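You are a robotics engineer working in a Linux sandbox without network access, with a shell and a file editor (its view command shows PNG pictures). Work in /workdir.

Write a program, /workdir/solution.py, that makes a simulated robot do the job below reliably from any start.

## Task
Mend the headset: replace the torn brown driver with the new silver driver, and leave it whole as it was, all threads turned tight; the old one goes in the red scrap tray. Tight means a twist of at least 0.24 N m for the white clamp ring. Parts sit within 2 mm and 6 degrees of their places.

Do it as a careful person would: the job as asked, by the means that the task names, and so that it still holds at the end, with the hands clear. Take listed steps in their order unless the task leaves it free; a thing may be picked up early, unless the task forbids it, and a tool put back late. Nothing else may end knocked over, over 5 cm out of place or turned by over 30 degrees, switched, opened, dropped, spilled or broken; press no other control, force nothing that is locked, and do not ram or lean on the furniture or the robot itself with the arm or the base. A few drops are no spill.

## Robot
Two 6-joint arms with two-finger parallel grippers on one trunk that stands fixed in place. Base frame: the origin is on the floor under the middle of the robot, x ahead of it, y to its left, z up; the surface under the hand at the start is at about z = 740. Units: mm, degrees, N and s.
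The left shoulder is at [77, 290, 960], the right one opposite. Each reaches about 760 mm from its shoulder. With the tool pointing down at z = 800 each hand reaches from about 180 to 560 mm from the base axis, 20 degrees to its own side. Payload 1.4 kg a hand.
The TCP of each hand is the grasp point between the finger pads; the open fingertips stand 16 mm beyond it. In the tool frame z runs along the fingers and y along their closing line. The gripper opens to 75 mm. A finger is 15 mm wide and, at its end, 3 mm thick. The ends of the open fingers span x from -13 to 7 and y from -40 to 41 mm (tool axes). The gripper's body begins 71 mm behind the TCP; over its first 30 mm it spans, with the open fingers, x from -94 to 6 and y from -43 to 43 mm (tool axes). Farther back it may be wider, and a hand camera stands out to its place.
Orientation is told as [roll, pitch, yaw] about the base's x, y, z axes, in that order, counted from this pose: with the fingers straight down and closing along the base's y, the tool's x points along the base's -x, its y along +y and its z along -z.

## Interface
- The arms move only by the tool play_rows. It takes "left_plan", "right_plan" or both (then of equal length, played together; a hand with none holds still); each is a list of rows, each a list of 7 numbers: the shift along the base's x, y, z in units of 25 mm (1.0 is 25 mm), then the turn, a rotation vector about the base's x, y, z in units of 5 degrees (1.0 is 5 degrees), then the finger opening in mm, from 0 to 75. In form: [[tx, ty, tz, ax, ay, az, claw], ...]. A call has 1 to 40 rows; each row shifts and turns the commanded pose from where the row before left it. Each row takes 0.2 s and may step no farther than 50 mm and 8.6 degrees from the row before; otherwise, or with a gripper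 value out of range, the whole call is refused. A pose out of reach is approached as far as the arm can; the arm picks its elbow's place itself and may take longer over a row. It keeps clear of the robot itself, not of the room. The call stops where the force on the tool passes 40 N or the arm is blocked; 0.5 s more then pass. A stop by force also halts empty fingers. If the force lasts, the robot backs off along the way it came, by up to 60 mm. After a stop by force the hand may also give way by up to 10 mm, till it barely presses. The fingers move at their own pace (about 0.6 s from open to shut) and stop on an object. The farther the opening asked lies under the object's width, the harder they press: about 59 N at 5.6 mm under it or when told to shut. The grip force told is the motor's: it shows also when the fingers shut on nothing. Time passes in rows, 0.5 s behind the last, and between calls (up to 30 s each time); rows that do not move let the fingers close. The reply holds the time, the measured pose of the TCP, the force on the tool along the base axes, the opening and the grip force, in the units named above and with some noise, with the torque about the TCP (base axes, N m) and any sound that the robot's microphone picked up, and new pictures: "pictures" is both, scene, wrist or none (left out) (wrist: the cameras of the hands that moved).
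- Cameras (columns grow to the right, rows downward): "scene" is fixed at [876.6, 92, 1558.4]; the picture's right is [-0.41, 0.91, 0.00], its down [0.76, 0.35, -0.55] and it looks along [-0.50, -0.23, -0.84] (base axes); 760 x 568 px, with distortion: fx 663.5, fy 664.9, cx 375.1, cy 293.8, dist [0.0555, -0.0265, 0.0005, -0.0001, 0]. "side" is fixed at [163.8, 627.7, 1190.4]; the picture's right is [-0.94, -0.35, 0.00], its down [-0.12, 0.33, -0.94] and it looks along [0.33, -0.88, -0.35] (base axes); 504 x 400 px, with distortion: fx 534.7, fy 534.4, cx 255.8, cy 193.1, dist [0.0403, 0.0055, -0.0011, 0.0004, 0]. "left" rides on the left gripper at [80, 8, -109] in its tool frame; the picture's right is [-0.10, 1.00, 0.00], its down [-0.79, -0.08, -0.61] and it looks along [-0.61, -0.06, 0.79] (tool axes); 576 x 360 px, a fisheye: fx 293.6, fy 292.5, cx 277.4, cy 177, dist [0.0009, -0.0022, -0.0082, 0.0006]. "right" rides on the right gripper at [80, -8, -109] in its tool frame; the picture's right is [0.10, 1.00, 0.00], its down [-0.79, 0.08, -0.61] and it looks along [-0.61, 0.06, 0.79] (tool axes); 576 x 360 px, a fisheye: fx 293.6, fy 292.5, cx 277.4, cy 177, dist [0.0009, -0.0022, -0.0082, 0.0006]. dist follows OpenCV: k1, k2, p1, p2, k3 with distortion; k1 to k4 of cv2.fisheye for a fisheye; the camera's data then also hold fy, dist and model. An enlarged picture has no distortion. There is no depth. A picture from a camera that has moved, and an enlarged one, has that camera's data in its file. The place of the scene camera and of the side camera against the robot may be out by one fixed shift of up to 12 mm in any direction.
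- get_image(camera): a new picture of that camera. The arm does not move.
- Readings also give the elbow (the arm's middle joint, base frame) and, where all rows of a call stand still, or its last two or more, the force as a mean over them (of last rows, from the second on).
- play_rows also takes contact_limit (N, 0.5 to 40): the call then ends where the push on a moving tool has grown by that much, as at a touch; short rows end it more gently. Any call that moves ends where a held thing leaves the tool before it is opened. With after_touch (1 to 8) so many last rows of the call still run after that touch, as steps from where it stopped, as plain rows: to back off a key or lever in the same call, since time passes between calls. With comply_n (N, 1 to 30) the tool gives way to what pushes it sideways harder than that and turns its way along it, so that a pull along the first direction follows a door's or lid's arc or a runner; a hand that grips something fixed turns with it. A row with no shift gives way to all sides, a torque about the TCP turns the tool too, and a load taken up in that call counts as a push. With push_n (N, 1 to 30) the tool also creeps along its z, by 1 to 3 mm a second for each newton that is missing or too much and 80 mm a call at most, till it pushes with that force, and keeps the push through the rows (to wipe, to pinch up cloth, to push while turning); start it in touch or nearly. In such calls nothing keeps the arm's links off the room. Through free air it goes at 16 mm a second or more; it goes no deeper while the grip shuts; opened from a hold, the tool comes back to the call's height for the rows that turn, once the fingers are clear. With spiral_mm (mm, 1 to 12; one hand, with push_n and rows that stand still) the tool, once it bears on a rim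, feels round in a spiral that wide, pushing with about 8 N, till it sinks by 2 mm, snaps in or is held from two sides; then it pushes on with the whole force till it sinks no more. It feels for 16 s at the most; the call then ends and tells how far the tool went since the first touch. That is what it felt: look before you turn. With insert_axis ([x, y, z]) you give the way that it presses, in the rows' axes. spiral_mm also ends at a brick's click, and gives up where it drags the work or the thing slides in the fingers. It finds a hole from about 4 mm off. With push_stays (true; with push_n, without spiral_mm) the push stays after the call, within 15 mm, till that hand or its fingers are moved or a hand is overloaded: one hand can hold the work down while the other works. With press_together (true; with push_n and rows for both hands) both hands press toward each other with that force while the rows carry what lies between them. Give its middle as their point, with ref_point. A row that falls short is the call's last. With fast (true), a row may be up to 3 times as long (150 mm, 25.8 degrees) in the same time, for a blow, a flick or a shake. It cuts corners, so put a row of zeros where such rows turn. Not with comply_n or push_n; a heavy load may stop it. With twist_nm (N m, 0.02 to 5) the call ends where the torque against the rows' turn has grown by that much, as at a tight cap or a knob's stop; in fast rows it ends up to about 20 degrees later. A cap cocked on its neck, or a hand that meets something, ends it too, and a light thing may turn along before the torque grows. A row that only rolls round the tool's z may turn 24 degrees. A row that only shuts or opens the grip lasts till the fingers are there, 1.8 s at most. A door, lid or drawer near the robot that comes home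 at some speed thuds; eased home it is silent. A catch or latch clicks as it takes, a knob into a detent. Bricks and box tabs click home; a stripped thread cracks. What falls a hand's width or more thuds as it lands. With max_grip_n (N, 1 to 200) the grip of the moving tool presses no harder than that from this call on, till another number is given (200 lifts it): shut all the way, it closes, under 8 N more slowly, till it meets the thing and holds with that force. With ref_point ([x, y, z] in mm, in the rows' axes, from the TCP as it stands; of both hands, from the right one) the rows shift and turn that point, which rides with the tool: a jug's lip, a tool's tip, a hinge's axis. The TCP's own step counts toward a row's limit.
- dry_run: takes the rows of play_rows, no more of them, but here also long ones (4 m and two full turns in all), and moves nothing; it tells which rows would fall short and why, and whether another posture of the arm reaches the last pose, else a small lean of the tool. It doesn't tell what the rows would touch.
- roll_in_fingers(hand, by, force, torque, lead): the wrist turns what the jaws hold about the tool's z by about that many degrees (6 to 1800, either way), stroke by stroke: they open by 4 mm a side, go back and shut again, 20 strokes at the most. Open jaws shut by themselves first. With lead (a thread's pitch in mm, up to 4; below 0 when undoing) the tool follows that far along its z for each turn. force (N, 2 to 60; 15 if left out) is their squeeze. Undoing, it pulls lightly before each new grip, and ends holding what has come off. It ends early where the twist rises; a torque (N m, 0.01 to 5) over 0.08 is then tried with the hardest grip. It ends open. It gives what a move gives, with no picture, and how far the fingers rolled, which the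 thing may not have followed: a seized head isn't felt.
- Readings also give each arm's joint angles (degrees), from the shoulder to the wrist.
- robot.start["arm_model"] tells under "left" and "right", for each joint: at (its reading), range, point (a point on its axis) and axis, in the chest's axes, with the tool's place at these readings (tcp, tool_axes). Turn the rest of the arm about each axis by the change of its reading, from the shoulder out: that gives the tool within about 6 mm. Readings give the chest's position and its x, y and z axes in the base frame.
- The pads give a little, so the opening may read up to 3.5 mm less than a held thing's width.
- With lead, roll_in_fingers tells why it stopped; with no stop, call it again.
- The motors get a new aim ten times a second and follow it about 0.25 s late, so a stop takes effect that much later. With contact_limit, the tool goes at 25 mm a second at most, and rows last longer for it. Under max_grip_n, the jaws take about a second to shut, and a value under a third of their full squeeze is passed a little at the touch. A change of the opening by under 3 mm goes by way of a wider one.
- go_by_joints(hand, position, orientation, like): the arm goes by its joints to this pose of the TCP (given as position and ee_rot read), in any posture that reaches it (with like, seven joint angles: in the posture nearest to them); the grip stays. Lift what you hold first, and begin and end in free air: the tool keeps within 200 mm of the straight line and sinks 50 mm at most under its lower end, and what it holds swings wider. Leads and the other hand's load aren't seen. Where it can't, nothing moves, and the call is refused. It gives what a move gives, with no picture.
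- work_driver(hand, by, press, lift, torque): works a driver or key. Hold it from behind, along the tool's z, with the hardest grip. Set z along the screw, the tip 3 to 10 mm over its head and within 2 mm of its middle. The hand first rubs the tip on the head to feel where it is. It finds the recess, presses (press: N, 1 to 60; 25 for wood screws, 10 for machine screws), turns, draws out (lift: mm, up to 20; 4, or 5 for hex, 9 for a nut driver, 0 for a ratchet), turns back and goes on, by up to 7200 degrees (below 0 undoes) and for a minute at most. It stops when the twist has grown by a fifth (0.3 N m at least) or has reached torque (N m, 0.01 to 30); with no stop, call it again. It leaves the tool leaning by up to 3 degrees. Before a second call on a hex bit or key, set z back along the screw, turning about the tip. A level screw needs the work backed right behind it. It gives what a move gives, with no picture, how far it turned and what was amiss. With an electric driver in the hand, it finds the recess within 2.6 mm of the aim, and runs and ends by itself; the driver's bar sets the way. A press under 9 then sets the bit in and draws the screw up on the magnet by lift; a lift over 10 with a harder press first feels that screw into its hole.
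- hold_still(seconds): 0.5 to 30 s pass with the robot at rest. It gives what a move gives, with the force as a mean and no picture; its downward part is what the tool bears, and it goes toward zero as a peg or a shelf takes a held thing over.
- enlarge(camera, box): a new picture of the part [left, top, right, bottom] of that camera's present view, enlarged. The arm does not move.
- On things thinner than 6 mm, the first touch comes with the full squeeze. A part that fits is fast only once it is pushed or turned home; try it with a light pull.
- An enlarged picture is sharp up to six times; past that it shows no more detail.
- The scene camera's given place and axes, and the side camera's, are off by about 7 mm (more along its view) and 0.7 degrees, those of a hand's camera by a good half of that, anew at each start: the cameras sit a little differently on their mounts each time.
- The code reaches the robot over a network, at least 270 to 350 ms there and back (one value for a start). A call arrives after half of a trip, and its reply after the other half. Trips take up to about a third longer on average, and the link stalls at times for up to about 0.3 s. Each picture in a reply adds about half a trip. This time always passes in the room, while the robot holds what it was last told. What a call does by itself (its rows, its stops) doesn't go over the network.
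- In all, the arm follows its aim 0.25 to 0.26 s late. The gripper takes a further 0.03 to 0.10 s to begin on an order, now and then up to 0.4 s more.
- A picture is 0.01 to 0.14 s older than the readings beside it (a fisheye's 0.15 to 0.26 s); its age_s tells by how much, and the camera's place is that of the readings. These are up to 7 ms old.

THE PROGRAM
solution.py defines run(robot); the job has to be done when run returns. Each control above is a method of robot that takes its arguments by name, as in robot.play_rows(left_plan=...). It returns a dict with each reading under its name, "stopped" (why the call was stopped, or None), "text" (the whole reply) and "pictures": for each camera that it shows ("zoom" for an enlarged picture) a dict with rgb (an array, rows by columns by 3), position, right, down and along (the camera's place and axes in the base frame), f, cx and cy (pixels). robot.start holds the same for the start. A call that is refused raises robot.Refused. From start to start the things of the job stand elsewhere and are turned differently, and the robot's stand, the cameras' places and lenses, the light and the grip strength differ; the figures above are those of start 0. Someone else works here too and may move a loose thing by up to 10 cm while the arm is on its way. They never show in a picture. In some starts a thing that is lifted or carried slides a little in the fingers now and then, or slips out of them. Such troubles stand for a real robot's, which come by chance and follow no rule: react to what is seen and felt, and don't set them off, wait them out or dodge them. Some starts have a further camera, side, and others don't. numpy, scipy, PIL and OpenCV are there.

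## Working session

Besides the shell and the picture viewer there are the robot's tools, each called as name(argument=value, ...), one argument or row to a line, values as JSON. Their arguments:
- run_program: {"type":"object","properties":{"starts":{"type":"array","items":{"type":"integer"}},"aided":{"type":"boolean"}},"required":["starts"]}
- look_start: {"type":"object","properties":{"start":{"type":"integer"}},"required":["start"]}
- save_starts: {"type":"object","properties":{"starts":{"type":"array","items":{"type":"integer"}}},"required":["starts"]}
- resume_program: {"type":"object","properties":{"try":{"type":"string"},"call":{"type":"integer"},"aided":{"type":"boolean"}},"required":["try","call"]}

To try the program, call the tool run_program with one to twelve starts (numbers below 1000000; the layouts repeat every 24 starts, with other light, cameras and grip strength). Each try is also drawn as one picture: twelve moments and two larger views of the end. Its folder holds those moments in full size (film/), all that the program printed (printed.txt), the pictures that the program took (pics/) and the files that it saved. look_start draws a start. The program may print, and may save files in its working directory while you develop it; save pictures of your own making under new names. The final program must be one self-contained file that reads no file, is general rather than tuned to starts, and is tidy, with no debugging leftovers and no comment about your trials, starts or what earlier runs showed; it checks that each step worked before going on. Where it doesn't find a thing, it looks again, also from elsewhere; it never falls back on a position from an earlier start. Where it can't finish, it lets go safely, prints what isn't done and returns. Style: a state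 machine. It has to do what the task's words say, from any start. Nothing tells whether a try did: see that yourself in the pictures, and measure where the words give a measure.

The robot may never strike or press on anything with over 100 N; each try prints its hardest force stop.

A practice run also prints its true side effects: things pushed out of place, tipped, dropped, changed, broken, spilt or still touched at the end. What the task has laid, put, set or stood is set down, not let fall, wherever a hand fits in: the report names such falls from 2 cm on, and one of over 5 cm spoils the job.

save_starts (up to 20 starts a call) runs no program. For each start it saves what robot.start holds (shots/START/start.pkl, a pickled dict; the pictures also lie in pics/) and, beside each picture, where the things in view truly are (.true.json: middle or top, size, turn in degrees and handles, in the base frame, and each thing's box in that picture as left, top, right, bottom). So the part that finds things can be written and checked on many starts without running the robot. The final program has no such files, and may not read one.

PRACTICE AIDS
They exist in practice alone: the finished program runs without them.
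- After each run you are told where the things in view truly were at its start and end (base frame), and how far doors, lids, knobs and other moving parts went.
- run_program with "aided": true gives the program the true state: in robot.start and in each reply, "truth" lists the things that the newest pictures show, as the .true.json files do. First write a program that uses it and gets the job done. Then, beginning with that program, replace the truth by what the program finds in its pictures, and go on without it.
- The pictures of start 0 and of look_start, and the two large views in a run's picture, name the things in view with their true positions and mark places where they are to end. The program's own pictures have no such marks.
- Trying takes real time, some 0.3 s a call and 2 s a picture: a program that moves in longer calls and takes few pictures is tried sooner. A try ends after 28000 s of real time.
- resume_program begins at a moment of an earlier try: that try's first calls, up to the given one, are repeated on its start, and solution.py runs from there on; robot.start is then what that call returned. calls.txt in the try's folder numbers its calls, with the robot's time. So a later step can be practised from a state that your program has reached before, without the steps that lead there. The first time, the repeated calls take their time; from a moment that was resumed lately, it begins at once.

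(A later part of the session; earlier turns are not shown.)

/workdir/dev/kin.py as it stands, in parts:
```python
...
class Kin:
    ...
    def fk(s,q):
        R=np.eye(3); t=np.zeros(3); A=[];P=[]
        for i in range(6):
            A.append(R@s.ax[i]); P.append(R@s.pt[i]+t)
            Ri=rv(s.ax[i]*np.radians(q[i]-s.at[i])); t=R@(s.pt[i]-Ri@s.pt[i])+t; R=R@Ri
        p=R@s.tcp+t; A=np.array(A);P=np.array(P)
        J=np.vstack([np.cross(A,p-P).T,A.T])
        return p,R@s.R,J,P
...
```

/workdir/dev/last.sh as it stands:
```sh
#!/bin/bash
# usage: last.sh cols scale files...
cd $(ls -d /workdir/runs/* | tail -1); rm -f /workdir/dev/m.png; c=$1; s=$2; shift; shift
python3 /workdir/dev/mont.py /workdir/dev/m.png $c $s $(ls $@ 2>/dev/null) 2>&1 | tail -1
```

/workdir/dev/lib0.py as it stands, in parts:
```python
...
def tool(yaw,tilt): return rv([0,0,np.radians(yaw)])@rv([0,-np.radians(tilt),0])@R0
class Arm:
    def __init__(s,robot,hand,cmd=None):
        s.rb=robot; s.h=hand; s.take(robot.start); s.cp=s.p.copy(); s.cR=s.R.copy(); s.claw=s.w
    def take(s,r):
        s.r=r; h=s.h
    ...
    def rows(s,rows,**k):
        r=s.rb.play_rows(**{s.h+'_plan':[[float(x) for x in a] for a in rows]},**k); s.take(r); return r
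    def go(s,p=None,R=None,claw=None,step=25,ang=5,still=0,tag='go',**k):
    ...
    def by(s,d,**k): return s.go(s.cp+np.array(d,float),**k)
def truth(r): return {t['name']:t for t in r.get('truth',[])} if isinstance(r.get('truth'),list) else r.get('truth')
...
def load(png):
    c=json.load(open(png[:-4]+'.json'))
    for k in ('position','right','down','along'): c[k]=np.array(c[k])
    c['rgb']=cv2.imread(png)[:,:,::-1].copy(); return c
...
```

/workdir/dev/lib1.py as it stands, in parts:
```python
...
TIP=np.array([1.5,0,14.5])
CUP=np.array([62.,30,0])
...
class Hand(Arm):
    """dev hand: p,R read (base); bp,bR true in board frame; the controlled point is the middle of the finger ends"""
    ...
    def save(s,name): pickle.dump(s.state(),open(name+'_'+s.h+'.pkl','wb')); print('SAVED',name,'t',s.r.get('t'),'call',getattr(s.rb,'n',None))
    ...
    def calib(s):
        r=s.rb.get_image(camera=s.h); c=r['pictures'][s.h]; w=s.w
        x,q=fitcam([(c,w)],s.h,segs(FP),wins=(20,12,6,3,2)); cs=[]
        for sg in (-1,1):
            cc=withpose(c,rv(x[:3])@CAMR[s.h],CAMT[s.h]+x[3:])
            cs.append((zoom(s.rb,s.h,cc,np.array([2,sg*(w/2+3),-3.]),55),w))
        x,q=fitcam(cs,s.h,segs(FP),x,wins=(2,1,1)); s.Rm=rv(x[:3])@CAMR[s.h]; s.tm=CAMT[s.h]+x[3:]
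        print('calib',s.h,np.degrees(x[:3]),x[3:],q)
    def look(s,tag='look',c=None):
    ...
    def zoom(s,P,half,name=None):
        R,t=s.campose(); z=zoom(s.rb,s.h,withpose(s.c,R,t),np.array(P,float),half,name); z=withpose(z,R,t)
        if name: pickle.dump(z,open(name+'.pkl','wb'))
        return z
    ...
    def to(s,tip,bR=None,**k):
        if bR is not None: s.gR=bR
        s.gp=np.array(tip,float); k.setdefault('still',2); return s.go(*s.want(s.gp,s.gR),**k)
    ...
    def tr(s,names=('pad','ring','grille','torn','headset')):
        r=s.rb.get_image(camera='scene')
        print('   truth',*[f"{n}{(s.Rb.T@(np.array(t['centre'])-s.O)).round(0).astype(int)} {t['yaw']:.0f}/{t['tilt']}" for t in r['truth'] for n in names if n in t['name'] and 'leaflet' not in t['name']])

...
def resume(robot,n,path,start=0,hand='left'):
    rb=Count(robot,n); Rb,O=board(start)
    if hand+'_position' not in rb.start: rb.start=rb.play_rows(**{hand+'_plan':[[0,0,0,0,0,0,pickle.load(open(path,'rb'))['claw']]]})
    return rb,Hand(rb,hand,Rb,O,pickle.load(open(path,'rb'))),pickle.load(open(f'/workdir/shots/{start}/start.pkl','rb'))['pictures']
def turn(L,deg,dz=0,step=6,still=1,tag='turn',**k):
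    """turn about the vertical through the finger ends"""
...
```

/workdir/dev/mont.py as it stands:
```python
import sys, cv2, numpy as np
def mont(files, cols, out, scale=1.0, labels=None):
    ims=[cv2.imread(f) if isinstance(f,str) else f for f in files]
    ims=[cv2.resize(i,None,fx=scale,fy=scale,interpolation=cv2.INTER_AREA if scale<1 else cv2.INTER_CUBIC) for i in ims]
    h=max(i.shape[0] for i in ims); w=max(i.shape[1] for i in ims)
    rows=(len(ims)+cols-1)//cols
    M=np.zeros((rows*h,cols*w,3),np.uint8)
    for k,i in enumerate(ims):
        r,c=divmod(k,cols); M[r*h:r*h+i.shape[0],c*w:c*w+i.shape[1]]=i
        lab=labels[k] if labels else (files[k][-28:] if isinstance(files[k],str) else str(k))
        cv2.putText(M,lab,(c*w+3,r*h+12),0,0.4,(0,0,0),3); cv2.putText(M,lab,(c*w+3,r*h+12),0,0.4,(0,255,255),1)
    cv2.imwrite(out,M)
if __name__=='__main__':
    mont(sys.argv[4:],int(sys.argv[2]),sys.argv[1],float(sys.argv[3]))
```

resume_program(
  try="008_start0",
  call=98,
  aided=true,
)

```text
start 0: the program ran to its end; ended at 266 s after 53 calls; force stops 0; side effects: hs ring is still touched; picture: runs/009_start0/film.png
truly, at the start (base frame, mm): new silver driver middle [424.0, -84.0, 760.0], turned -74.0 degrees; copper grille middle [497.0, 95.0, 789.0], turned -90.0 degrees; white clamp ring middle [497.0, 95.0, 787.0], turned -90.0 degrees; grey ear pad middle [497.0, 95.0, 793.0], turned -90.0 degrees; torn brown driver middle [497.0, 95.0, 783.0], turned -90.0 degrees; scrap top [395.0, -215.0, 756.0], turned -90.0 degrees; one-ear headset middle [437.0, 97.0, 768.0], turned -90.0 degrees; red scrap tray middle [395.0, -215.0, 763.0], turned -90.0 degrees; teal work board middle [435.0, 65.0, 756.0], turned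 -90.0 degrees
truly, at the end (base frame, mm): new silver driver middle [424.0, -84.0, 760.0], turned -74.0 degrees; copper grille middle [498.0, 97.0, 790.0], turned -86.0 degrees; white clamp ring middle [498.0, 97.0, 790.0], turned 135.0 degrees; grey ear pad middle [391.0, 318.0, 767.0], turned -64.0 degrees; torn brown driver middle [498.0, 97.0, 783.0], turned -87.0 degrees; scrap top [395.0, -215.0, 756.0], turned -90.0 degrees; one-ear headset middle [438.0, 97.0, 769.0], turned -88.0 degrees; teal work board middle [435.0, 65.0, 756.0], turned -90.0 degrees; red scrap tray middle [395.0, -215.0, 763.0], turned -90.0 degrees; headset leaflet middle [783.0, -31.0, 873.0], turned -80.0 degrees
tip=[64.4 31.1 31.5] yaw=-81.7 err=[ 2.6 -0.5  2. ] -1.6 F=[1.5 0.2 0.7] T=[ 0.05 -0.08 -0.13] w=52.7 ff=58.9 
   truth grille[64 31 37] -88/0 ring[64 31 35] -90/0 headset[ 4 32 17] -89/0
turn t=186.0 tip=[64.4 31.2 31.7] yaw=-76.2 err=[ 2.6 -0.4  2.1] -1.0 F=[ 2.8 -1.1  0.9] T=[ 0.   -0.06 -0.14] w=52.7 ff=58.9 
   truth grille[64 31 37] -88/0 ring[64 31 35] -84/0 headset[ 4 32 17] -89/0
turn t=188.7 tip=[64.4 31.3 31.7] yaw=-71.1 err=[ 2.7 -0.3  2.1] -1.0 F=[ 3.1 -1.   0.5] T=[ 0.03 -0.07 -0.08] w=52.7 ff=59.2 
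   truth grille[64 31 37] -87/0 ring[64 31 35] -79/0 headset[ 4 32 17] -89/0
turn t=191.4 tip=[64.4 31.2 31.7] yaw=-66.3 err=[ 2.7 -0.5  2.1] -1.2 F=[ 1.5 -0.7  1.2] T=[-0.03 -0.06 -0.11] w=52.7 ff=59.2 
   truth grille[64 31 37] -87/0 ring[64 31 35] -74/0 headset[ 4 32 17] -89/0
turn t=194.9 tip=[64.2 30.9 31.8] yaw=-16.3 err=[ 2.4 -0.7  2.2] -1.1 F=[-0.5 -0.1  1.9] T=[ 0.12  0.01 -0.1 ] w=52.7 ff=59.2 
look tip=[64.  31.2 32.1] rpy=[  0.  -12.1 -16.7] dp=[-0.  -3.4 -0.1] n=235
   truth grille[64 31 37] -87/0 ring[64 31 35] -24/0 headset[ 4 32 17] -89/0
turn t=200.0 tip=[63.6 30.9 33.5] yaw=33.4 err=[ 1.8 -1.   3.7] -1.2 F=[-2.3  0.1  0.9] T=[ 0.38  0.23 -0.04] w=52.7 ff=59.0 
look tip=[63.2 31.5 33.8] rpy=[ -0.6 -12.7  33.5] dp=[-0.4 -3.   0.2] n=239
   truth grille[63 31 39] -87/1 ring[63 31 37] 26/1 headset[ 4 32 17] -89/1
turn t=215.5 tip=[59.7 28.9 33.4] yaw=33.3 err=[-1.5 -3.3  2.8] -1.3 F=[-3.1  0.4  1.8] T=[ 0.3   0.16 -0.04] w=52.2 ff=59.0 
look tip=[59.2 28.6 33.5] rpy=[ -0.6 -11.6  33.3] dp=[-0.9 -3.4  0.2] n=233
   truth grille[64 31 38] -87/1 ring[63 31 36] 143/1 headset[ 4 32 17] -89/1
turn t=231.4 tip=[59.9 29.2 32.8] yaw=33.4 err=[-0.8 -2.6  1.7] -1.2 F=[-1.1 -0.2  2.1] T=[ 0.31  0.22 -0.05] w=52.3 ff=58.5 
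look tip=[60.2 29.5 32.9] rpy=[ -0.7 -11.7  33.4] dp=[-0.6 -3.2  0.2] n=237
   truth grille[63 32 38] -87/1 ring[63 31 37] -100/1 headset[ 4 33 17] -89/1
turn t=247.2 tip=[60.9 29.6 33.6] yaw=33.3 err=[-0.1 -2.4  2. ] -1.3 F=[-3.5 -0.2 -0.1] T=[ 0.3   0.21 -0.07] w=52.6 ff=58.9 
look tip=[60.7 29.9 33.6] rpy=[ -0.6 -11.9  33.4] dp=[-0.8 -3.   0.2] n=242
   truth grille[63 32 38] -86/0 ring[63 32 37] 18/0 headset[ 4 32 17] -89/0
turn t=263.1 tip=[59.8 30.  33.7] yaw=33.4 err=[-0.9 -2.2  1.6] -1.2 F=[-1.1 -0.1  2.5] T=[ 0.31  0.36 -0.07] w=51.8 ff=58.4 
look tip=[59.5 29.7 33.6] rpy=[ -0.6 -11.5  33.4] dp=[-1.2 -3.4  0.1] n=240
   truth grille[63 32 38] -86/0 ring[63 32 38] 135/1 headset[ 3 32 17] -88/0
SAVED un t 264.1 call 151
```

```bash
cd /workdir/runs/009*; head -22 printed.txt
```

```text
go t=159.2 tip=[63.5 29.5 38.9] yaw=-24.8 err=[-0.6 -1.4  0.9] 0.1 F=[-4.8  1.  -0.4] T=[-0.02  0.02  0.01] w=64.0 ff=0.1 
turn t=162.2 tip=[65.8 32.9 41.2] yaw=-84.7 err=[1.6 2.  3.2] 0.4 F=[-3.8  2.6  0.3] T=[ 0.01 -0.03  0.03] w=64.0 ff=0.1 
shake t=165.8 tip=[64.9 30.4 38.7] yaw=-85.3 err=[0. 0. 0.] 0.0 F=[0.4 0.3 1. ] T=[-0.01 -0.01  0.  ] w=64.0 ff=0.0 
look tip=[64.7 30.2 38. ] rpy=[  0.5 -12.1 -84.9] dp=[ 0.4 -3.1  0. ] n=201
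fixed 5 e [ 0.01 -0.06  1.51]
look tip=[63.8 30.6 32.1] rpy=[  0.3 -12.  -84.9] dp=[ 0.3 -3.6 -0.3] n=183
go t=178.9 tip=[64.2 30.8 31.9] yaw=-84.9 err=[ 2.3 -0.9  2.3] 0.3 F=[ 4.7 -2.6  0.7] T=[0.09 0.14 0.03] w=52.7 ff=59.3 
look tip=[64.1 30.6 31.8] rpy=[  0.4 -12.  -84.9] dp=[ 0.2 -3.7 -0.4] n=171
   truth grille[64 31 37] -90/0 ring[64 31 35] -93/0 headset[ 4 33 16] -90/0
turn t=183.3 tip=[64.4 31.1 31.5] yaw=-81.7 err=[ 2.6 -0.5  2. ] -1.6 F=[1.5 0.2 0.7] T=[ 0.05 -0.08 -0.13] w=52.7 ff=58.9 
   truth grille[64 31 37] -88/0 ring[64 31 35] -90/0 headset[ 4 32 17] -89/0
turn t=186.0 tip=[64.4 31.2 31.7] yaw=-76.2 err=[ 2.6 -0.4  2.1] -1.0 F=[ 2.8 -1.1  0.9] T=[ 0.   -0.06 -0.14] w=52.7 ff=58.9 
   truth grille[64 31 37] -88/0 ring[64 31 35] -84/0 headset[ 4 32 17] -89/0
turn t=188.7 tip=[64.4 31.3 31.7] yaw=-71.1 err=[ 2.7 -0.3  2.1] -1.0 F=[ 3.1 -1.   0.5] T=[ 0.03 -0.07 -0.08] w=52.7 ff=59.2 
   truth grille[64 31 37] -87/0 ring[64 31 35] -79/0 headset[ 4 32 17] -89/0
turn t=191.4 tip=[64.4 31.2 31.7] yaw=-66.3 err=[ 2.7 -0.5  2.1] -1.2 F=[ 1.5 -0.7  1.2] T=[-0.03 -0.06 -0.11] w=52.7 ff=59.2 
   truth grille[64 31 37] -87/0 ring[64 31 35] -74/0 headset[ 4 32 17] -89/0
turn t=194.9 tip=[64.2 30.9 31.8] yaw=-16.3 err=[ 2.4 -0.7  2.2] -1.1 F=[-0.5 -0.1  1.9] T=[ 0.12  0.01 -0.1 ] w=52.7 ff=59.2 
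look tip=[64.  31.2 32.1] rpy=[  0.  -12.1 -16.7] dp=[-0.  -3.4 -0.1] n=235
   truth grille[64 31 37] -87/0 ring[64 31 35] -24/0 headset[ 4 32 17] -89/0
turn t=200.0 tip=[63.6 30.9 33.5] yaw=33.4 err=[ 1.8 -1.   3.7] -1.2 F=[-2.3  0.1  0.9] T=[ 0.38  0.23 -0.04] w=52.7 ff=59.0 
look tip=[63.2 31.5 33.8] rpy=[ -0.6 -12.7  33.5] dp=[-0.4 -3.   0.2] n=239
```

```bash
cd /workdir; cat > solution.py <<'E'
import sys; sys.path.insert(0,'/workdir/dev')
from lib1 import *
def run(robot):
    rb,L,S=resume(robot,151,'/workdir/runs/009_start0/un_left.pkl')
    C=np.array([63,32,0.]); N=('ring','headset','grille','torn')
    for k in range(8):
        L.by([0,0,10],still=2,step=3); L.tr(N)
        t=truth(rb.get_image(camera='scene'))
        if t['white clamp ring']['centre'][2]-t['torn brown driver']['centre'][2]>10.5: break
        L.by([0,0,-10],still=1,step=3,tag='')
        L.go(claw=64,still=2,tag=''); turn(L,-120,tag=''); L.go(claw=0,still=3,tag=''); turn(L,120,dz=0.6,tag='')
    L.look(); L.zoom(C+[0,0,30],110,'a')
    L.by([0,0,30],still=2,step=5); L.tr(N); turn(L,-58); L.look(); L.zoom(C+[0,0,45],120,'b'); zoom(rb,'side',S['side'],L.O+CUP+[0,0,45],40,'c');  L.save('un')
E
```

```text
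(no output)
```

resume_program(
  try="009_start0",
  call=151,
  aided=true,
)

```text
start 0: the program ran to its end; ended at 422 s after 72 calls; force stops 0; side effects: hs ring is still touched; picture: runs/010_start0/film.png
truly, at the start (base frame, mm): new silver driver middle [424.0, -84.0, 760.0], turned -74.0 degrees; copper grille middle [497.0, 95.0, 789.0], turned -90.0 degrees; white clamp ring middle [497.0, 95.0, 787.0], turned -90.0 degrees; grey ear pad middle [497.0, 95.0, 793.0], turned -90.0 degrees; torn brown driver middle [497.0, 95.0, 783.0], turned -90.0 degrees; scrap top [395.0, -215.0, 756.0], turned -90.0 degrees; one-ear headset middle [437.0, 97.0, 768.0], turned -90.0 degrees; red scrap tray middle [395.0, -215.0, 763.0], turned -90.0 degrees; teal work board middle [435.0, 65.0, 756.0], turned -90.0 degrees
truly, at the end (base frame, mm): new silver driver middle [424.0, -84.0, 760.0], turned -74.0 degrees; copper grille middle [498.0, 98.0, 789.0], turned -88.0 degrees; white clamp ring middle [497.0, 101.0, 811.0], turned -56.0 degrees; grey ear pad middle [391.0, 318.0, 767.0], turned -64.0 degrees; torn brown driver middle [499.0, 98.0, 783.0], turned -88.0 degrees; scrap top [395.0, -215.0, 756.0], turned -90.0 degrees; one-ear headset middle [439.0, 99.0, 768.0], turned -89.0 degrees; teal work board middle [435.0, 65.0, 756.0], turned -90.0 degrees; red scrap tray middle [395.0, -215.0, 763.0], turned -90.0 degrees; headset leaflet middle [783.0, -31.0, 873.0], turned -80.0 degrees
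go t=267.1 tip=[58.5 29.8 34.7] yaw=33.7 err=[-1.8 -2.  -7.3] -0.9 F=[-0.9  0.3 -1. ] T=[-0.03 -0.06 -0.03] w=51.8 ff=58.7 
   truth grille[62 32 38] -87/0 ring[63 32 38] 135/0 torn[63 32 32] -87/0 headset[ 3 33 17] -88/0
go t=285.3 tip=[60.1 30.7 33.7] yaw=33.6 err=[-0.3 -1.2 -8.9] -1.0 F=[-3.1  0.6 -2.3] T=[ 0.01 -0.08 -0.07] w=52.6 ff=59.5 
   truth grille[63 32 38] -87/1 ring[63 32 39] -107/1 torn[63 32 32] -87/1 headset[ 4 33 17] -88/1
go t=303.5 tip=[59.  31.5 35.6] yaw=34.3 err=[-1.3 -0.3 -7.6] -0.3 F=[-2.   1.4 -0.6] T=[-0.02 -0.03  0.01] w=52.6 ff=58.8 
   truth grille[63 32 37] -87/0 ring[61 33 40] 12/1 torn[63 32 31] -87/0 headset[ 4 32 16] -88/0
go t=321.7 tip=[58.8 31.3 36. ] yaw=34.1 err=[-1.5 -0.5 -7.8] -0.5 F=[-3.   1.  -1.7] T=[-0.02 -0.02 -0.03] w=52.4 ff=59.0 
   truth grille[63 32 37] -87/0 ring[61 33 41] 131/0 torn[64 32 31] -88/0 headset[ 4 33 16] -89/0
go t=339.9 tip=[60.3 30.3 33. ] yaw=34.2 err=[ -0.1  -1.5 -11.4] -0.4 F=[-1.1  0.6 -1.4] T=[-0.04 -0.04 -0.07] w=52.9 ff=59.1 
   truth grille[63 32 37] -87/0 ring[64 32 38] -110/1 torn[64 32 31] -88/0 headset[ 4 33 16] -89/0
go t=358.1 tip=[59.9 30.2 33.3] yaw=34.4 err=[ -0.4  -1.5 -11.7] -0.3 F=[-1.6  0.3 -1.7] T=[-0.02 -0.04 -0.02] w=52.2 ff=58.7 
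   truth grille[63 32 37] -87/0 ring[64 32 38] 9/1 torn[64 32 31] -88/0 headset[ 4 33 16] -89/0
go t=376.4 tip=[59.3 31.4 35.6] yaw=34.2 err=[ -1.   -0.4 -10. ] -0.4 F=[-2.7  0.6 -0.6] T=[-0.01 -0.02 -0.05] w=53.1 ff=59.0 
   truth grille[63 33 37] -88/0 ring[62 33 40] 127/1 torn[63 33 31] -88/0 headset[ 4 34 16] -89/0
go t=394.6 tip=[59.9 31.6 34.7] yaw=34.1 err=[ -0.5  -0.2 -11.5] -0.5 F=[-0.8  0.4 -0.1] T=[ 0.   -0.05 -0.02] w=51.9 ff=59.5 
   truth grille[63 33 37] -88/0 ring[63 33 40] -118/1 torn[64 33 31] -88/0 headset[ 4 34 16] -89/0
look tip=[61.7 31.5 32.7] rpy=[ -1.  -11.7  34.1] dp=[-0.7 -2.6  0.1] n=233
go t=415.6 tip=[57.6 33.3 49.3] yaw=34.1 err=[ -2.9   0.6 -17.5] -0.3 F=[ 0.9 -0.4 -1.7] T=[-0.02 -0.03 -0.02] w=52.5 ff=59.3 
   truth grille[63 33 37] -88/0 ring[60 34 54] 1/1 torn[64 33 31] -88/0 headset[ 4 34 16] -89/0
turn t=419.2 tip=[59.1 36.4 55. ] yaw=-22.7 err=[ -1.5   3.6 -11.8] 0.7 F=[ 3.1 -0.8 -1.4] T=[-0.01  0.04 -0.02] w=52.5 ff=58.3 
look tip=[60.6 37.9 54. ] rpy=[ -0.1 -10.4 -22.4] dp=[ 0.9 -1.1 -0.9] n=263
SAVED un t 420.2 call 223
```

```bash
/workdir/dev/last.sh 3 1 a.png b.png c.png
```

```text
(no output)
```

View /workdir/dev/m.png

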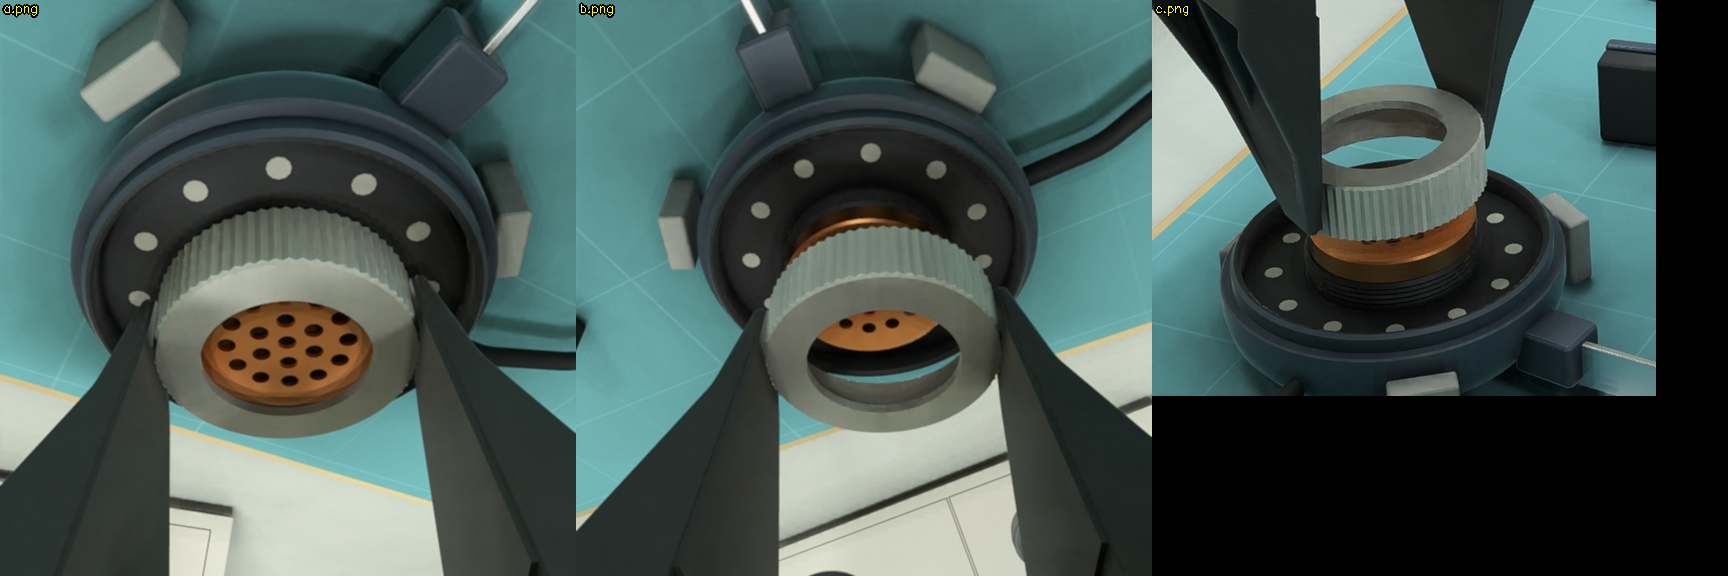

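```bash
cd /workdir; cat > solution.py <<'E'
import sys; sys.path.insert(0,'/workdir/dev')
from lib1 import *
def run(robot):
    t={x['name']:x for x in robot.start['truth']}; b=t['teal work board']; Rb=rv([0,0,np.radians(b['yaw']+90)]); O=np.array([*b['centre'][:2],752.])
    L=Hand(robot,'left',Rb,O); K=Kin(robot.start,'left')
    L.look(c=robot.start['pictures']['left'])
    L.to(CUP+[0,0,95],tool(-20,14)); L.calib(); L.look()
    q=K.ik(L.cp,L.cR)[0]; J=K.fk(q)[2]; out=[]
    for k,st in enumerate([-.3]*6+[.15]*22+[-.15]*22):
        d=J@np.radians(st*np.array([.6,1,-1,1,1,1])); L.go(L.cp+d[:3],rv(d[3:])@L.cR,tag='',pictures='wrist' if k%3==2 else 'none',still=1 if k%3==2 else 0)
        tr=None
        if k%3==2: L.look(c=L.r['pictures']['left']); tr=(L.Rb@L.tip+O-L.dR@L.R@TIP,L.dR@L.R)
        out.append((L.cp,L.cR,L.p,L.R,L.q,L.F,L.T,tr))
    pickle.dump((out,robot.start['arm_model'],robot.start['chest position']),open('fr.pkl','wb'))
E
```

```text
(no output)
```

run_program(
  starts=[3,5,14],
  aided=true,
)

```text
start 3: the program crashed; ended at 8 s after 5 calls; force stops 0; side effects: none; picture: runs/011_start3/film.png
truly, at the start (base frame, mm): new silver driver middle [506.0, 17.0, 760.0], turned 38.0 degrees; copper grille middle [547.0, 195.0, 789.0], turned -90.0 degrees; white clamp ring middle [547.0, 195.0, 787.0], turned -90.0 degrees; grey ear pad middle [547.0, 195.0, 793.0], turned -90.0 degrees; torn brown driver middle [547.0, 195.0, 783.0], turned -90.0 degrees; scrap top [445.0, -115.0, 756.0], turned -90.0 degrees; red scrap tray middle [445.0, -115.0, 763.0], turned -90.0 degrees; teal work board middle [485.0, 165.0, 756.0], turned -90.0 degrees; one-ear headset middle [487.0, 197.0, 768.0], turned -90.0 degrees
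truly, at the end (base frame, mm): new silver driver middle [506.0, 17.0, 760.0], turned 38.0 degrees; copper grille middle [547.0, 195.0, 789.0], turned -90.0 degrees; white clamp ring middle [547.0, 195.0, 787.0], turned -90.0 degrees; grey ear pad middle [547.0, 195.0, 793.0], turned -90.0 degrees; torn brown driver middle [547.0, 195.0, 783.0], turned -90.0 degrees; scrap top [445.0, -115.0, 756.0], turned -90.0 degrees; one-ear headset middle [487.0, 197.0, 768.0], turned -90.0 degrees; teal work board middle [485.0, 165.0, 756.0], turned -90.0 degrees; headset leaflet middle [814.0, 130.0, 873.0], turned -80.0 degrees; red scrap tray middle [445.0, -115.0, 763.0], turned -90.0 degrees
look tip=[-269.4  338.8  240.2] rpy=[ 0.2  0.7 -0. ] dp=[-3.7 -0.   1.6] n=365
go t=5.6 tip=[ 63.5  30.7 100.5] yaw=-19.9 err=[1.4 0.8 5.5] 0.0 F=[-6.3  2.3 -0.2] T=[-0.04 -0.04 -0.05] w=75.1 ff=0.0 
calib left [-0.   -0.26 -0.18] [ 4.84  1.77 -2.36] (184, 122)
Traceback (most recent call last):
  File "solution.py", line 7, in run
    L.to(CUP+[0,0,95],tool(-20,14)); L.calib(); L.look()
                                                ~~~~~~^^
  File "/workdir/dev/lib1.py", line 30, in look
    r=s.rows([[0,0,0,0,0,0,s.claw]],pictures='wrist'); c=r['pictures'][s.h]
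  File "/workdir/dev/lib0.py", line 15, in rows
    r=s.rb.play_rows(**{s.h+'_plan':[[float(x) for x in a] for a in rows]},**k); s.take(r); return r
Refused: 75.1 is not a number from 0 to 75

start 5: the program ran to its end; ended at 79 s after 55 calls; force stops 0; side effects: none; picture: runs/011_start5/film.png
truly, at the start (base frame, mm): new silver driver middle [582.0, 148.0, 760.0], turned 102.0 degrees; copper grille middle [497.0, 145.0, 789.0], turned -90.0 degrees; white clamp ring middle [497.0, 145.0, 787.0], turned -90.0 degrees; grey ear pad middle [497.0, 145.0, 793.0], turned -90.0 degrees; torn brown driver middle [497.0, 145.0, 783.0], turned -90.0 degrees; scrap top [395.0, -165.0, 756.0], turned -90.0 degrees; one-ear headset middle [437.0, 148.0, 768.0], turned -90.0 degrees; red scrap tray middle [395.0, -165.0, 763.0], turned -90.0 degrees; teal work board middle [435.0, 115.0, 756.0], turned -90.0 degrees
truly, at the end (base frame, mm): new silver driver middle [582.0, 148.0, 760.0], turned 102.0 degrees; copper grille middle [497.0, 145.0, 789.0], turned -90.0 degrees; white clamp ring middle [497.0, 145.0, 787.0], turned -90.0 degrees; grey ear pad middle [497.0, 145.0, 793.0], turned -90.0 degrees; torn brown driver middle [497.0, 145.0, 783.0], turned -90.0 degrees; scrap top [395.0, -165.0, 756.0], turned -90.0 degrees; one-ear headset middle [437.0, 148.0, 768.0], turned -90.0 degrees; teal work board middle [435.0, 115.0, 756.0], turned -90.0 degrees; red scrap tray middle [395.0, -165.0, 763.0], turned -90.0 degrees; headset leaflet middle [785.0, 17.0, 873.0], turned -99.0 degrees
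look tip=[-109.8  111.1  200.7] rpy=[ 0.1 -2.9  1.1] dp=[ 9.4 -1.6 -9.6] n=502
go t=3.8 tip=[60.3 33.6 98.6] yaw=-19.3 err=[-1.7  3.5  3.6] 0.7 F=[-0.8  0.   0.1] T=[ 0.06  0.09 -0.01] w=74.9 ff=0.0 
calib left [-0.46 -0.24  0.11] [-6.94 -0.24  9.41] (192, 128)
look tip=[ 52.4  31.4 110.8] rpy=[ -0.8 -13.2 -18.9] dp=[ 1.4 -3.6  2.7] n=339
look tip=[ 55.  29. 111.] rpy=[ -1.2 -13.9 -19.7] dp=[ 0.8 -5.2  2.8] n=302
look tip=[ 55.3  28.6 107.6] rpy=[ -2.  -14.3 -20.4] dp=[ 0.7 -5.8  2.6] n=295
look tip=[ 55.1  28.8 107.5] rpy=[ -2.  -14.2 -20.4] dp=[ 0.8 -5.5  2.6] n=302
look tip=[ 54.4  29.1 107.5] rpy=[ -2.  -14.1 -20.2] dp=[ 0.9 -4.7  2.6] n=294
look tip=[ 54.3  29.6 108.8] rpy=[ -1.9 -13.9 -19.9] dp=[ 1.4 -4.2  2.7] n=309
look tip=[ 54.3  28.7 109.1] rpy=[ -1.6 -13.9 -19.8] dp=[ 1.3 -4.   2.9] n=302
look tip=[ 53.8  28.3 110.1] rpy=[ -1.3 -13.6 -19.5] dp=[ 1.4 -4.   2.8] n=298
look tip=[ 51.5  26.4 108.2] rpy=[ -0.7 -12.9 -19.5] dp=[ 1.2 -4.2  2.5] n=308
look tip=[ 51.6  26.5 105.8] rpy=[ -0.4 -12.6 -19.3] dp=[ 1.2 -4.1  2.5] n=324
look tip=[ 50.6  25.  105.6] rpy=[ -0.1 -12.3 -19.1] dp=[ 1.2 -5.   2.3] n=308
look tip=[ 51.6  24.2 105.6] rpy=[ -0.3 -12.6 -19.5] dp=[ 0.6 -6.1  2.3] n=335
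look tip=[ 50.9  24.3 104.6] rpy=[ -0.5 -12.4 -19.4] dp=[ 0.6 -6.2  2.3] n=309
look tip=[ 51.8  25.4 103.2] rpy=[ -0.7 -12.6 -19.5] dp=[ 0.5 -6.1  2.3] n=326
look tip=[ 52.7  26.3 103.7] rpy=[ -1.1 -12.9 -20.1] dp=[ 0.5 -6.1  2.2] n=300
look tip=[ 53.6  27.4 105.7] rpy=[ -1.6 -13.4 -20.3] dp=[ 0.7 -5.8  2.1] n=288
look tip=[ 54.2  27.3 106.5] rpy=[ -1.6 -13.8 -20.2] dp=[ 0.8 -6.   2.5] n=288

start 14: the program ran to its end; ended at 86 s after 55 calls; force stops 0; side effects: none; picture: runs/011_start14/film.png
truly, at the start (base frame, mm): new silver driver middle [598.0, -195.0, 760.0], turned -2.0 degrees; copper grille middle [547.0, 95.0, 789.0], turned -90.0 degrees; white clamp ring middle [547.0, 95.0, 787.0], turned -90.0 degrees; grey ear pad middle [547.0, 95.0, 793.0], turned -90.0 degrees; torn brown driver middle [547.0, 95.0, 783.0], turned -90.0 degrees; scrap top [445.0, -215.0, 756.0], turned -90.0 degrees; red scrap tray middle [445.0, -215.0, 763.0], turned -90.0 degrees; teal work board middle [485.0, 65.0, 756.0], turned -90.0 degrees; one-ear headset middle [487.0, 98.0, 768.0], turned -90.0 degrees
truly, at the end (base frame, mm): new silver driver middle [598.0, -195.0, 760.0], turned -2.0 degrees; copper grille middle [547.0, 95.0, 789.0], turned -90.0 degrees; white clamp ring middle [547.0, 95.0, 787.0], turned -90.0 degrees; grey ear pad middle [547.0, 95.0, 793.0], turned -90.0 degrees; torn brown driver middle [547.0, 95.0, 783.0], turned -90.0 degrees; scrap top [445.0, -215.0, 756.0], turned -90.0 degrees; one-ear headset middle [487.0, 98.0, 768.0], turned -90.0 degrees; teal work board middle [485.0, 65.0, 756.0], turned -90.0 degrees; headset leaflet middle [804.0, 60.0, 873.0], turned -94.0 degrees; red scrap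 tray middle [445.0, -215.0, 763.0], turned -90.0 degrees
look tip=[-230.3  401.2  214.2] rpy=[ 0.3 -2.   0.8] dp=[-5.   0.5  3.8] n=332
go t=5.4 tip=[52.6 40.7 99. ] yaw=-19.7 err=[-9.2 10.8  4. ] 0.2 F=[-1.  -0.7 -0.3] T=[-0.02  0.02 -0.02] w=74.9 ff=0.0 
calib left [-0.55 -0.35  0.3 ] [ 6.61 -1.06 -4.46] (194, 135)
look tip=[60.4 40.5 97.3] rpy=[ -2.1 -12.3 -19.2] dp=[ 0.7  1.3 -0.5] n=369
look tip=[59.1 41.2 88.7] rpy=[ -2.  -11.8 -19.4] dp=[-0.3  0.  -0.8] n=345
look tip=[63.6 41.6 99.4] rpy=[ -2.2 -13.3 -19.8] dp=[-0.7 -0.9 -0.6] n=329
look tip=[61.  43.2 93.2] rpy=[ -2.2 -12.7 -19.8] dp=[-0.8 -0.  -1. ] n=375
look tip=[61.  43.3 97.9] rpy=[ -2.2 -12.8 -19.8] dp=[-0.3  1.1 -0.8] n=334
look tip=[61.8 43.  98.2] rpy=[ -2.2 -12.7 -19.3] dp=[ 0.3  1.6 -0.7] n=375
look tip=[58.8 44.  92. ] rpy=[ -1.9 -11.8 -19.1] dp=[ 0.2  1.7 -1. ] n=357
look tip=[55.5 42.7 85.3] rpy=[ -1.5 -11.  -18.9] dp=[ 0.1  1.7 -1. ] n=384
look tip=[53.5 40.8 85.5] rpy=[ -1.2 -10.8 -18.6] dp=[ 0.1  1.7 -1.4] n=371
look tip=[55.4 37.5 93. ] rpy=[ -0.9 -11.3 -18.6] dp=[ 0.9  1.3 -0.6] n=356
look tip=[51.3 38.7 85.8] rpy=[ -0.8 -10.1 -18.6] dp=[ 0.1  1.3 -1. ] n=379
look tip=[53.1 37.9 88.1] rpy=[ -0.8 -10.7 -18.6] dp=[-0.4 -0.  -1.2] n=358
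look tip=[54.7 38.8 88.3] rpy=[ -0.9 -11.3 -19. ] dp=[-0.9 -0.6 -1. ] n=339
look tip=[57.2 39.2 94.2] rpy=[ -1.  -11.8 -19.2] dp=[-0.7 -0.5 -0.6] n=348
look tip=[56.9 40.7 88.4] rpy=[ -1.4 -11.7 -19.3] dp=[-0.9 -0.6 -1.2] n=353
look tip=[60.7 40.9 97.6] rpy=[ -1.5 -12.7 -19.6] dp=[-0.7 -0.5 -0.6] n=331
look tip=[61.1 41.9 96.5] rpy=[ -1.9 -13.1 -19.8] dp=[-1.  -0.6 -1. ] n=337
```

```bash
cd /workdir; ls -ld --time-style=full-iso runs/01[123]*/solution.py runs/01[123]*/printed.txt; cat > dev/t2.py <<'E'
import sys; sys.path.insert(0,'dev')
from lib1 import *
S=[]
for f in sorted(glob.glob('runs/01[123]*/fr.pkl')):
    out,am,cp=pickle.load(open(f,'rb')); K=Kin({'arm_model':am,'chest position':cp},'left')
    QC=np.array([K.ik(o[0],o[1],out[0][4][K.idx])[0] for o in out]); Q=np.array([K.ik(o[2],o[3],out[0][4][K.idx])[0] for o in out])
    T=[(i,K.ik(*o[7],Q[0])[0]) for i,o in enumerate(out) if o[7] is not None]
    print(f,Q[0]); row=[]
    for j in range(6):
        im=np.full((260,300,3),255,np.uint8); m=QC[:,j].mean(); P=lambda i,v:(int(i*5.8+5),int(130-(v-m)*60))
        for g in (-2,-1,0,1,2): cv2.line(im,P(0,m+g),P(50,m+g),(220,220,220))
        off=np.mean([t[j]-Q[i,j] for i,t in T])
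        for i in range(len(Q)):
            cv2.circle(im,P(i,QC[i,j]),1,(0,0,0),-1); cv2.circle(im,P(i,Q[i,j]),2,(0,0,255),-1)
        for i,t in T: cv2.circle(im,P(i,t[j]-off),3,(255,0,0),1)
        row.append(im)
    S.append(np.hstack(row))
cv2.imwrite('dev/m.png',np.vstack(S))
E
python3 dev/t2.py
```

```text
-rw-r--r-- 1 agent agent 1554 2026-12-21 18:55:07.221789246 +0000 runs/011_start14/printed.txt
-rw-r--r-- 1 agent agent  912 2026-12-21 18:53:11.103799664 +0000 runs/011_start14/solution.py
-rw-r--r-- 1 agent agent 1174 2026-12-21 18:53:25.849785753 +0000 runs/011_start3/printed.txt
-rw-r--r-- 1 agent agent  912 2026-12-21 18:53:11.305324080 +0000 runs/011_start3/solution.py
-rw-r--r-- 1 agent agent 1602 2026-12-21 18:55:00.045788999 +0000 runs/011_start5/printed.txt
-rw-r--r-- 1 agent agent  912 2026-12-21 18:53:10.593473018 +0000 runs/011_start5/solution.py
runs/011_start14/fr.pkl [21.56 71.42 16.89 78.56 89.23  1.43]
runs/011_start5/fr.pkl [18.85 43.64 67.41 58.6  88.26 -1.83]
```

View /workdir/dev/m.png

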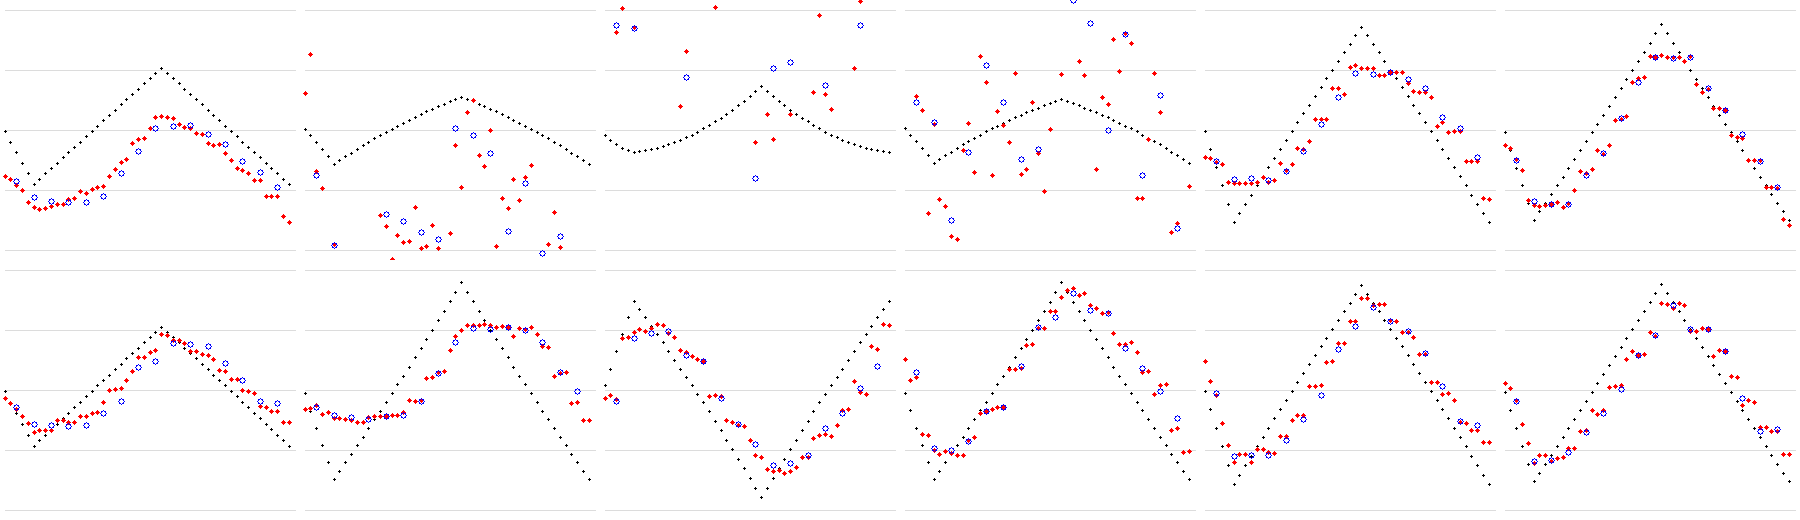

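```bash
cd /workdir; python3 - <<'E'
s=open('dev/lib0.py').read()
s=s.replace("s.claw=s.w\n","s.claw=min(s.w,75)\n")
open('dev/lib0.py','w').write(s)
s=open('dev/lib1.py').read()
s+='''
K0=Kin(pickle.load(open('/workdir/shots/0/start.pkl','rb')),'left')
def swing(L,e,up=12,**k):
    """back off, then come in the same way each time, shifted by e (board frame)"""
    J=K0.fk(L.q[K0.idx])[2]; dq=np.linalg.solve(J,np.r_[0,0,up,0,0,0]); dq[0]=np.radians(0.8); dq[4]=np.radians(-1.0); dq[5]=np.radians(1.0)
    v=J@dq; e=L.Rb@np.array(e,float); row=lambda d,w:[*(d/25),*(np.degrees(w)/5),L.claw]
    L.rows([row(v[:3]+e,v[3:]),row(0*e,0*e),row(-v[:3]/2,-v[3:]/2),row(-v[:3]/2,-v[3:]/2),row(0*e,0*e),row(0*e,0*e)],pictures='wrist',**k); L.cp=L.cp+e
    L.look(c=L.r['pictures'][L.h],tag='swing')
def servo(L,g,tol=0.4,n=5):
    g=np.array(g,float); swing(L,g-L.tip)
    for i in range(n):
        if np.linalg.norm((g-L.tip)*[1,1,.6])<tol: break
        swing(L,g-L.tip)
    print('servo',g,'e',g-L.tip)
'''
open('dev/lib1.py','w').write(s)
E
cat > solution.py <<'E'
import sys; sys.path.insert(0,'/workdir/dev')
from lib1 import *
def run(robot):
    rb,L,S=resume(robot,221,'/workdir/runs/010_start0/un_left.pkl')
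    C=np.array([63.5,33,0.]); N=('ring','grille','torn')
    L.by([0,0,30],tag=''); L.to([50,230,80],tool(-25,12),tag=''); L.to([50,230,25]); L.look()
    L.by([0,0,-30],contact_limit=3,step=2); L.tr(N)
    L.go(claw=66,still=2,tag=''); L.by([0,0,70],tag=''); L.to(C+[-20,10,90],claw=58,tag=''); L.look(); L.zoom(C+[0,0,30],70,'a')
    L.to(C+[0,0,50],tag=''); servo(L,C+[0,0,46]); L.zoom(C+[0,0,35],90,'b'); L.by([0,0,-10.3],step=5,still=2); L.look()
    L.go(claw=0,still=4); L.look(); L.tr(N); L.by([0,0,45],step=5,still=2); L.look(); L.tr(N); L.zoom(C+[0,0,50],120,'c')
    L.to([50,310,80],tool(-25,12),tag=''); L.look(); L.zoom(L.tip,70,'d'); L.to([50,310,15]); L.look()
    L.by([0,0,-30],contact_limit=3,step=2); L.look(); L.tr(N)
    L.go(claw=58,still=2,tag=''); L.by([0,0,70],tag=''); L.to(C+[-20,10,90],claw=54,tag=''); L.look(); L.zoom(C+[0,0,30],70,'e')
    L.to(C+[0,0,50],tag=''); servo(L,C+[0,0,46]); L.zoom(C+[0,0,35],90,'f'); zoom(rb,'side',S['side'],L.O+CUP+[0,0,35],34,'g'); L.by([0,0,-10.3],step=5,still=2); L.look()
    L.go(claw=0,still=4); L.look(); L.tr(N); L.by([0,0,35],step=5,still=2); L.look(); L.tr(N); L.zoom(C+[0,0,50],120,'h'); zoom(rb,'side',S['side'],L.O+CUP+[0,0,45],34,'i')
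    L.to(C+[-40,20,100],tag=''); L.look(); L.zoom(C+[0,0,30],60,'j'); L.save('drv')
E
```

```text
(no output)
```

resume_program(
  try="010_start0",
  call=221,
  aided=true,
)

```text
start 0: the program ran to its end; ended at 535 s after 63 calls; force stops 0; side effects: none; picture: runs/012_start0/film.png
truly, at the start (base frame, mm): new silver driver middle [424.0, -84.0, 760.0], turned -74.0 degrees; copper grille middle [497.0, 95.0, 789.0], turned -90.0 degrees; white clamp ring middle [497.0, 95.0, 787.0], turned -90.0 degrees; grey ear pad middle [497.0, 95.0, 793.0], turned -90.0 degrees; torn brown driver middle [497.0, 95.0, 783.0], turned -90.0 degrees; scrap top [395.0, -215.0, 756.0], turned -90.0 degrees; one-ear headset middle [437.0, 97.0, 768.0], turned -90.0 degrees; red scrap tray middle [395.0, -215.0, 763.0], turned -90.0 degrees; teal work board middle [435.0, 65.0, 756.0], turned -90.0 degrees
truly, at the end (base frame, mm): new silver driver middle [424.0, -84.0, 760.0], turned -74.0 degrees; copper grille middle [502.0, 121.0, 791.0], turned -121.0 degrees; white clamp ring middle [492.0, 294.0, 760.0], turned -55.0 degrees; grey ear pad middle [391.0, 318.0, 767.0], turned -64.0 degrees; torn brown driver middle [499.0, 98.0, 783.0], turned -89.0 degrees; scrap top [395.0, -215.0, 756.0], turned -90.0 degrees; one-ear headset middle [439.0, 99.0, 768.0], turned -89.0 degrees; teal work board middle [435.0, 65.0, 756.0], turned -90.0 degrees; red scrap tray middle [395.0, -215.0, 763.0], turned -90.0 degrees; headset leaflet middle [783.0, -31.0, 873.0], turned -80.0 degrees
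 grille[63 33 37] -89/0 ring[ 57 229   8] -55/0 torn[63 32 31] -88/0
go t=470.5 tip=[62.2 34.6 71.1] yaw=-24.7 err=[  0.5   0.  -10.7] 0.5 F=[-0.8  0.7 -0.7] T=[-0.07 -0.02  0.04] w=0.3 ff=45.5 
look tip=[62.  34.2 70.2] rpy=[ -0.  -10.9 -24.6] dp=[-0.3 -3.9 -0.7] n=278
   truth grille[63 33 37] -89/0 ring[ 57 229   8] -55/0 torn[63 32 31] -88/0
look tip=[ 51.9 312.1  77.7] rpy=[  1.7 -12.1 -24.6] dp=[1.5 0.  1.9] n=265
go t=481.5 tip=[ 53.3 310.1  20.7] yaw=-24.7 err=[ 3.2 -0.   5.7] 0.5 F=[-1.1 -0.9  0.1] T=[0.01 0.05 0.04] w=0.3 ff=45.1 
look tip=[ 54.2 310.2  20.6] rpy=[  0.8 -12.4 -24.6] dp=[2.3 0.  1.8] n=157
go t=484.8 tip=[ 53.9 310.   15.3] yaw=-24.6 err=[ 3.  -0.1  0. ] 0.5 F=[ 0.2  0.  -0.3] T=[ 0.03  0.   -0.01] w=0.3 ff=45.1 stopped in row 4 (left hand): the force on the tool changed by as much as was asked; the commanded pose now lies on the row's line, as far along as the tool got
look tip=[ 53.7 310.2  14.7] rpy=[  0.6 -12.1 -24.6] dp=[2.1 0.3 1.1] n=159
   truth grille[63 33 37] -89/0 ring[ 57 229   8] -55/0 torn[63 32 31] -88/0
look tip=[46.2 41.3 93.5] rpy=[ -1.3 -12.2 -24.6] dp=[ 0.8 -2.   0.4] n=286
swing tip=[66.6 22.7 50.4] rpy=[ -0.2 -12.8 -25. ] dp=[-0.2 -4.1  0.2] n=241
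swing tip=[62.6 35.3 38.4] rpy=[  0.1 -11.9 -24.8] dp=[ 0.1 -3.7 -0.2] n=232
swing tip=[61.7 35.4 41. ] rpy=[ -0.  -11.5 -24.9] dp=[ 0.1 -3.6 -0.4] n=225
swing tip=[62.7 32.4 50.3] rpy=[ -0.1 -11.6 -24.7] dp=[ 0.  -3.3 -0.1] n=247
swing tip=[66.7 30.5 50.6] rpy=[  0.1 -12.6 -24.9] dp=[-0.1 -3.8  0.1] n=240
swing tip=[60.2 33.  39.1] rpy=[ -0.2 -11.7 -24.8] dp=[-0.2 -3.8 -0.5] n=217
servo [63.5 33.  46. ] e [3.3  0.   6.91]
go t=518.6 tip=[64.4 32.1 37.9] yaw=-24.7 err=[ 4.7 -4.3  8.7] 0.5 F=[-0.2 -0.8  0.6] T=[ 0.    0.06 -0.03] w=54.2 ff=0.1 
look tip=[64.5 32.3 38.6] rpy=[ -0.2 -12.7 -24.7] dp=[-0.2 -3.7  0.3] n=216
go t=522.6 tip=[64.7 28.3 43.9] yaw=-25.2 err=[ 4.7 -8.1 13.9] 0.0 F=[-1.1 -1.   1.6] T=[-0.02  0.03  0.  ] w=0.1 ff=31.5 
look tip=[64.8 27.9 44.2] rpy=[ -0.3 -13.6 -25.3] dp=[-0.  -4.2  0.7] n=247
   truth grille[67 52 39] -120/14 ring[ 57 229   8] -55/0 torn[64 33 31] -89/0
go t=527.6 tip=[57.6 34.5 55.9] yaw=-25.1 err=[-1.9 -1.7 -9.5] 0.2 F=[-1.2 -0.4 -0.8] T=[-0.05 -0.03  0.05] w=0.1 ff=31.9 
look tip=[57.4 34.7 54.6] rpy=[ -0.3 -10.9 -25. ] dp=[-0.4 -4.  -0.7] n=258
   truth grille[67 56 39] -121/15 ring[ 57 229   8] -55/0 torn[64 33 31] -89/0
look tip=[26.9 49.2 96.3] rpy=[ -0.2 -11.6 -25. ] dp=[-0.4 -4.4  0.3] n=328
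SAVED drv t 533.8 call 284
```

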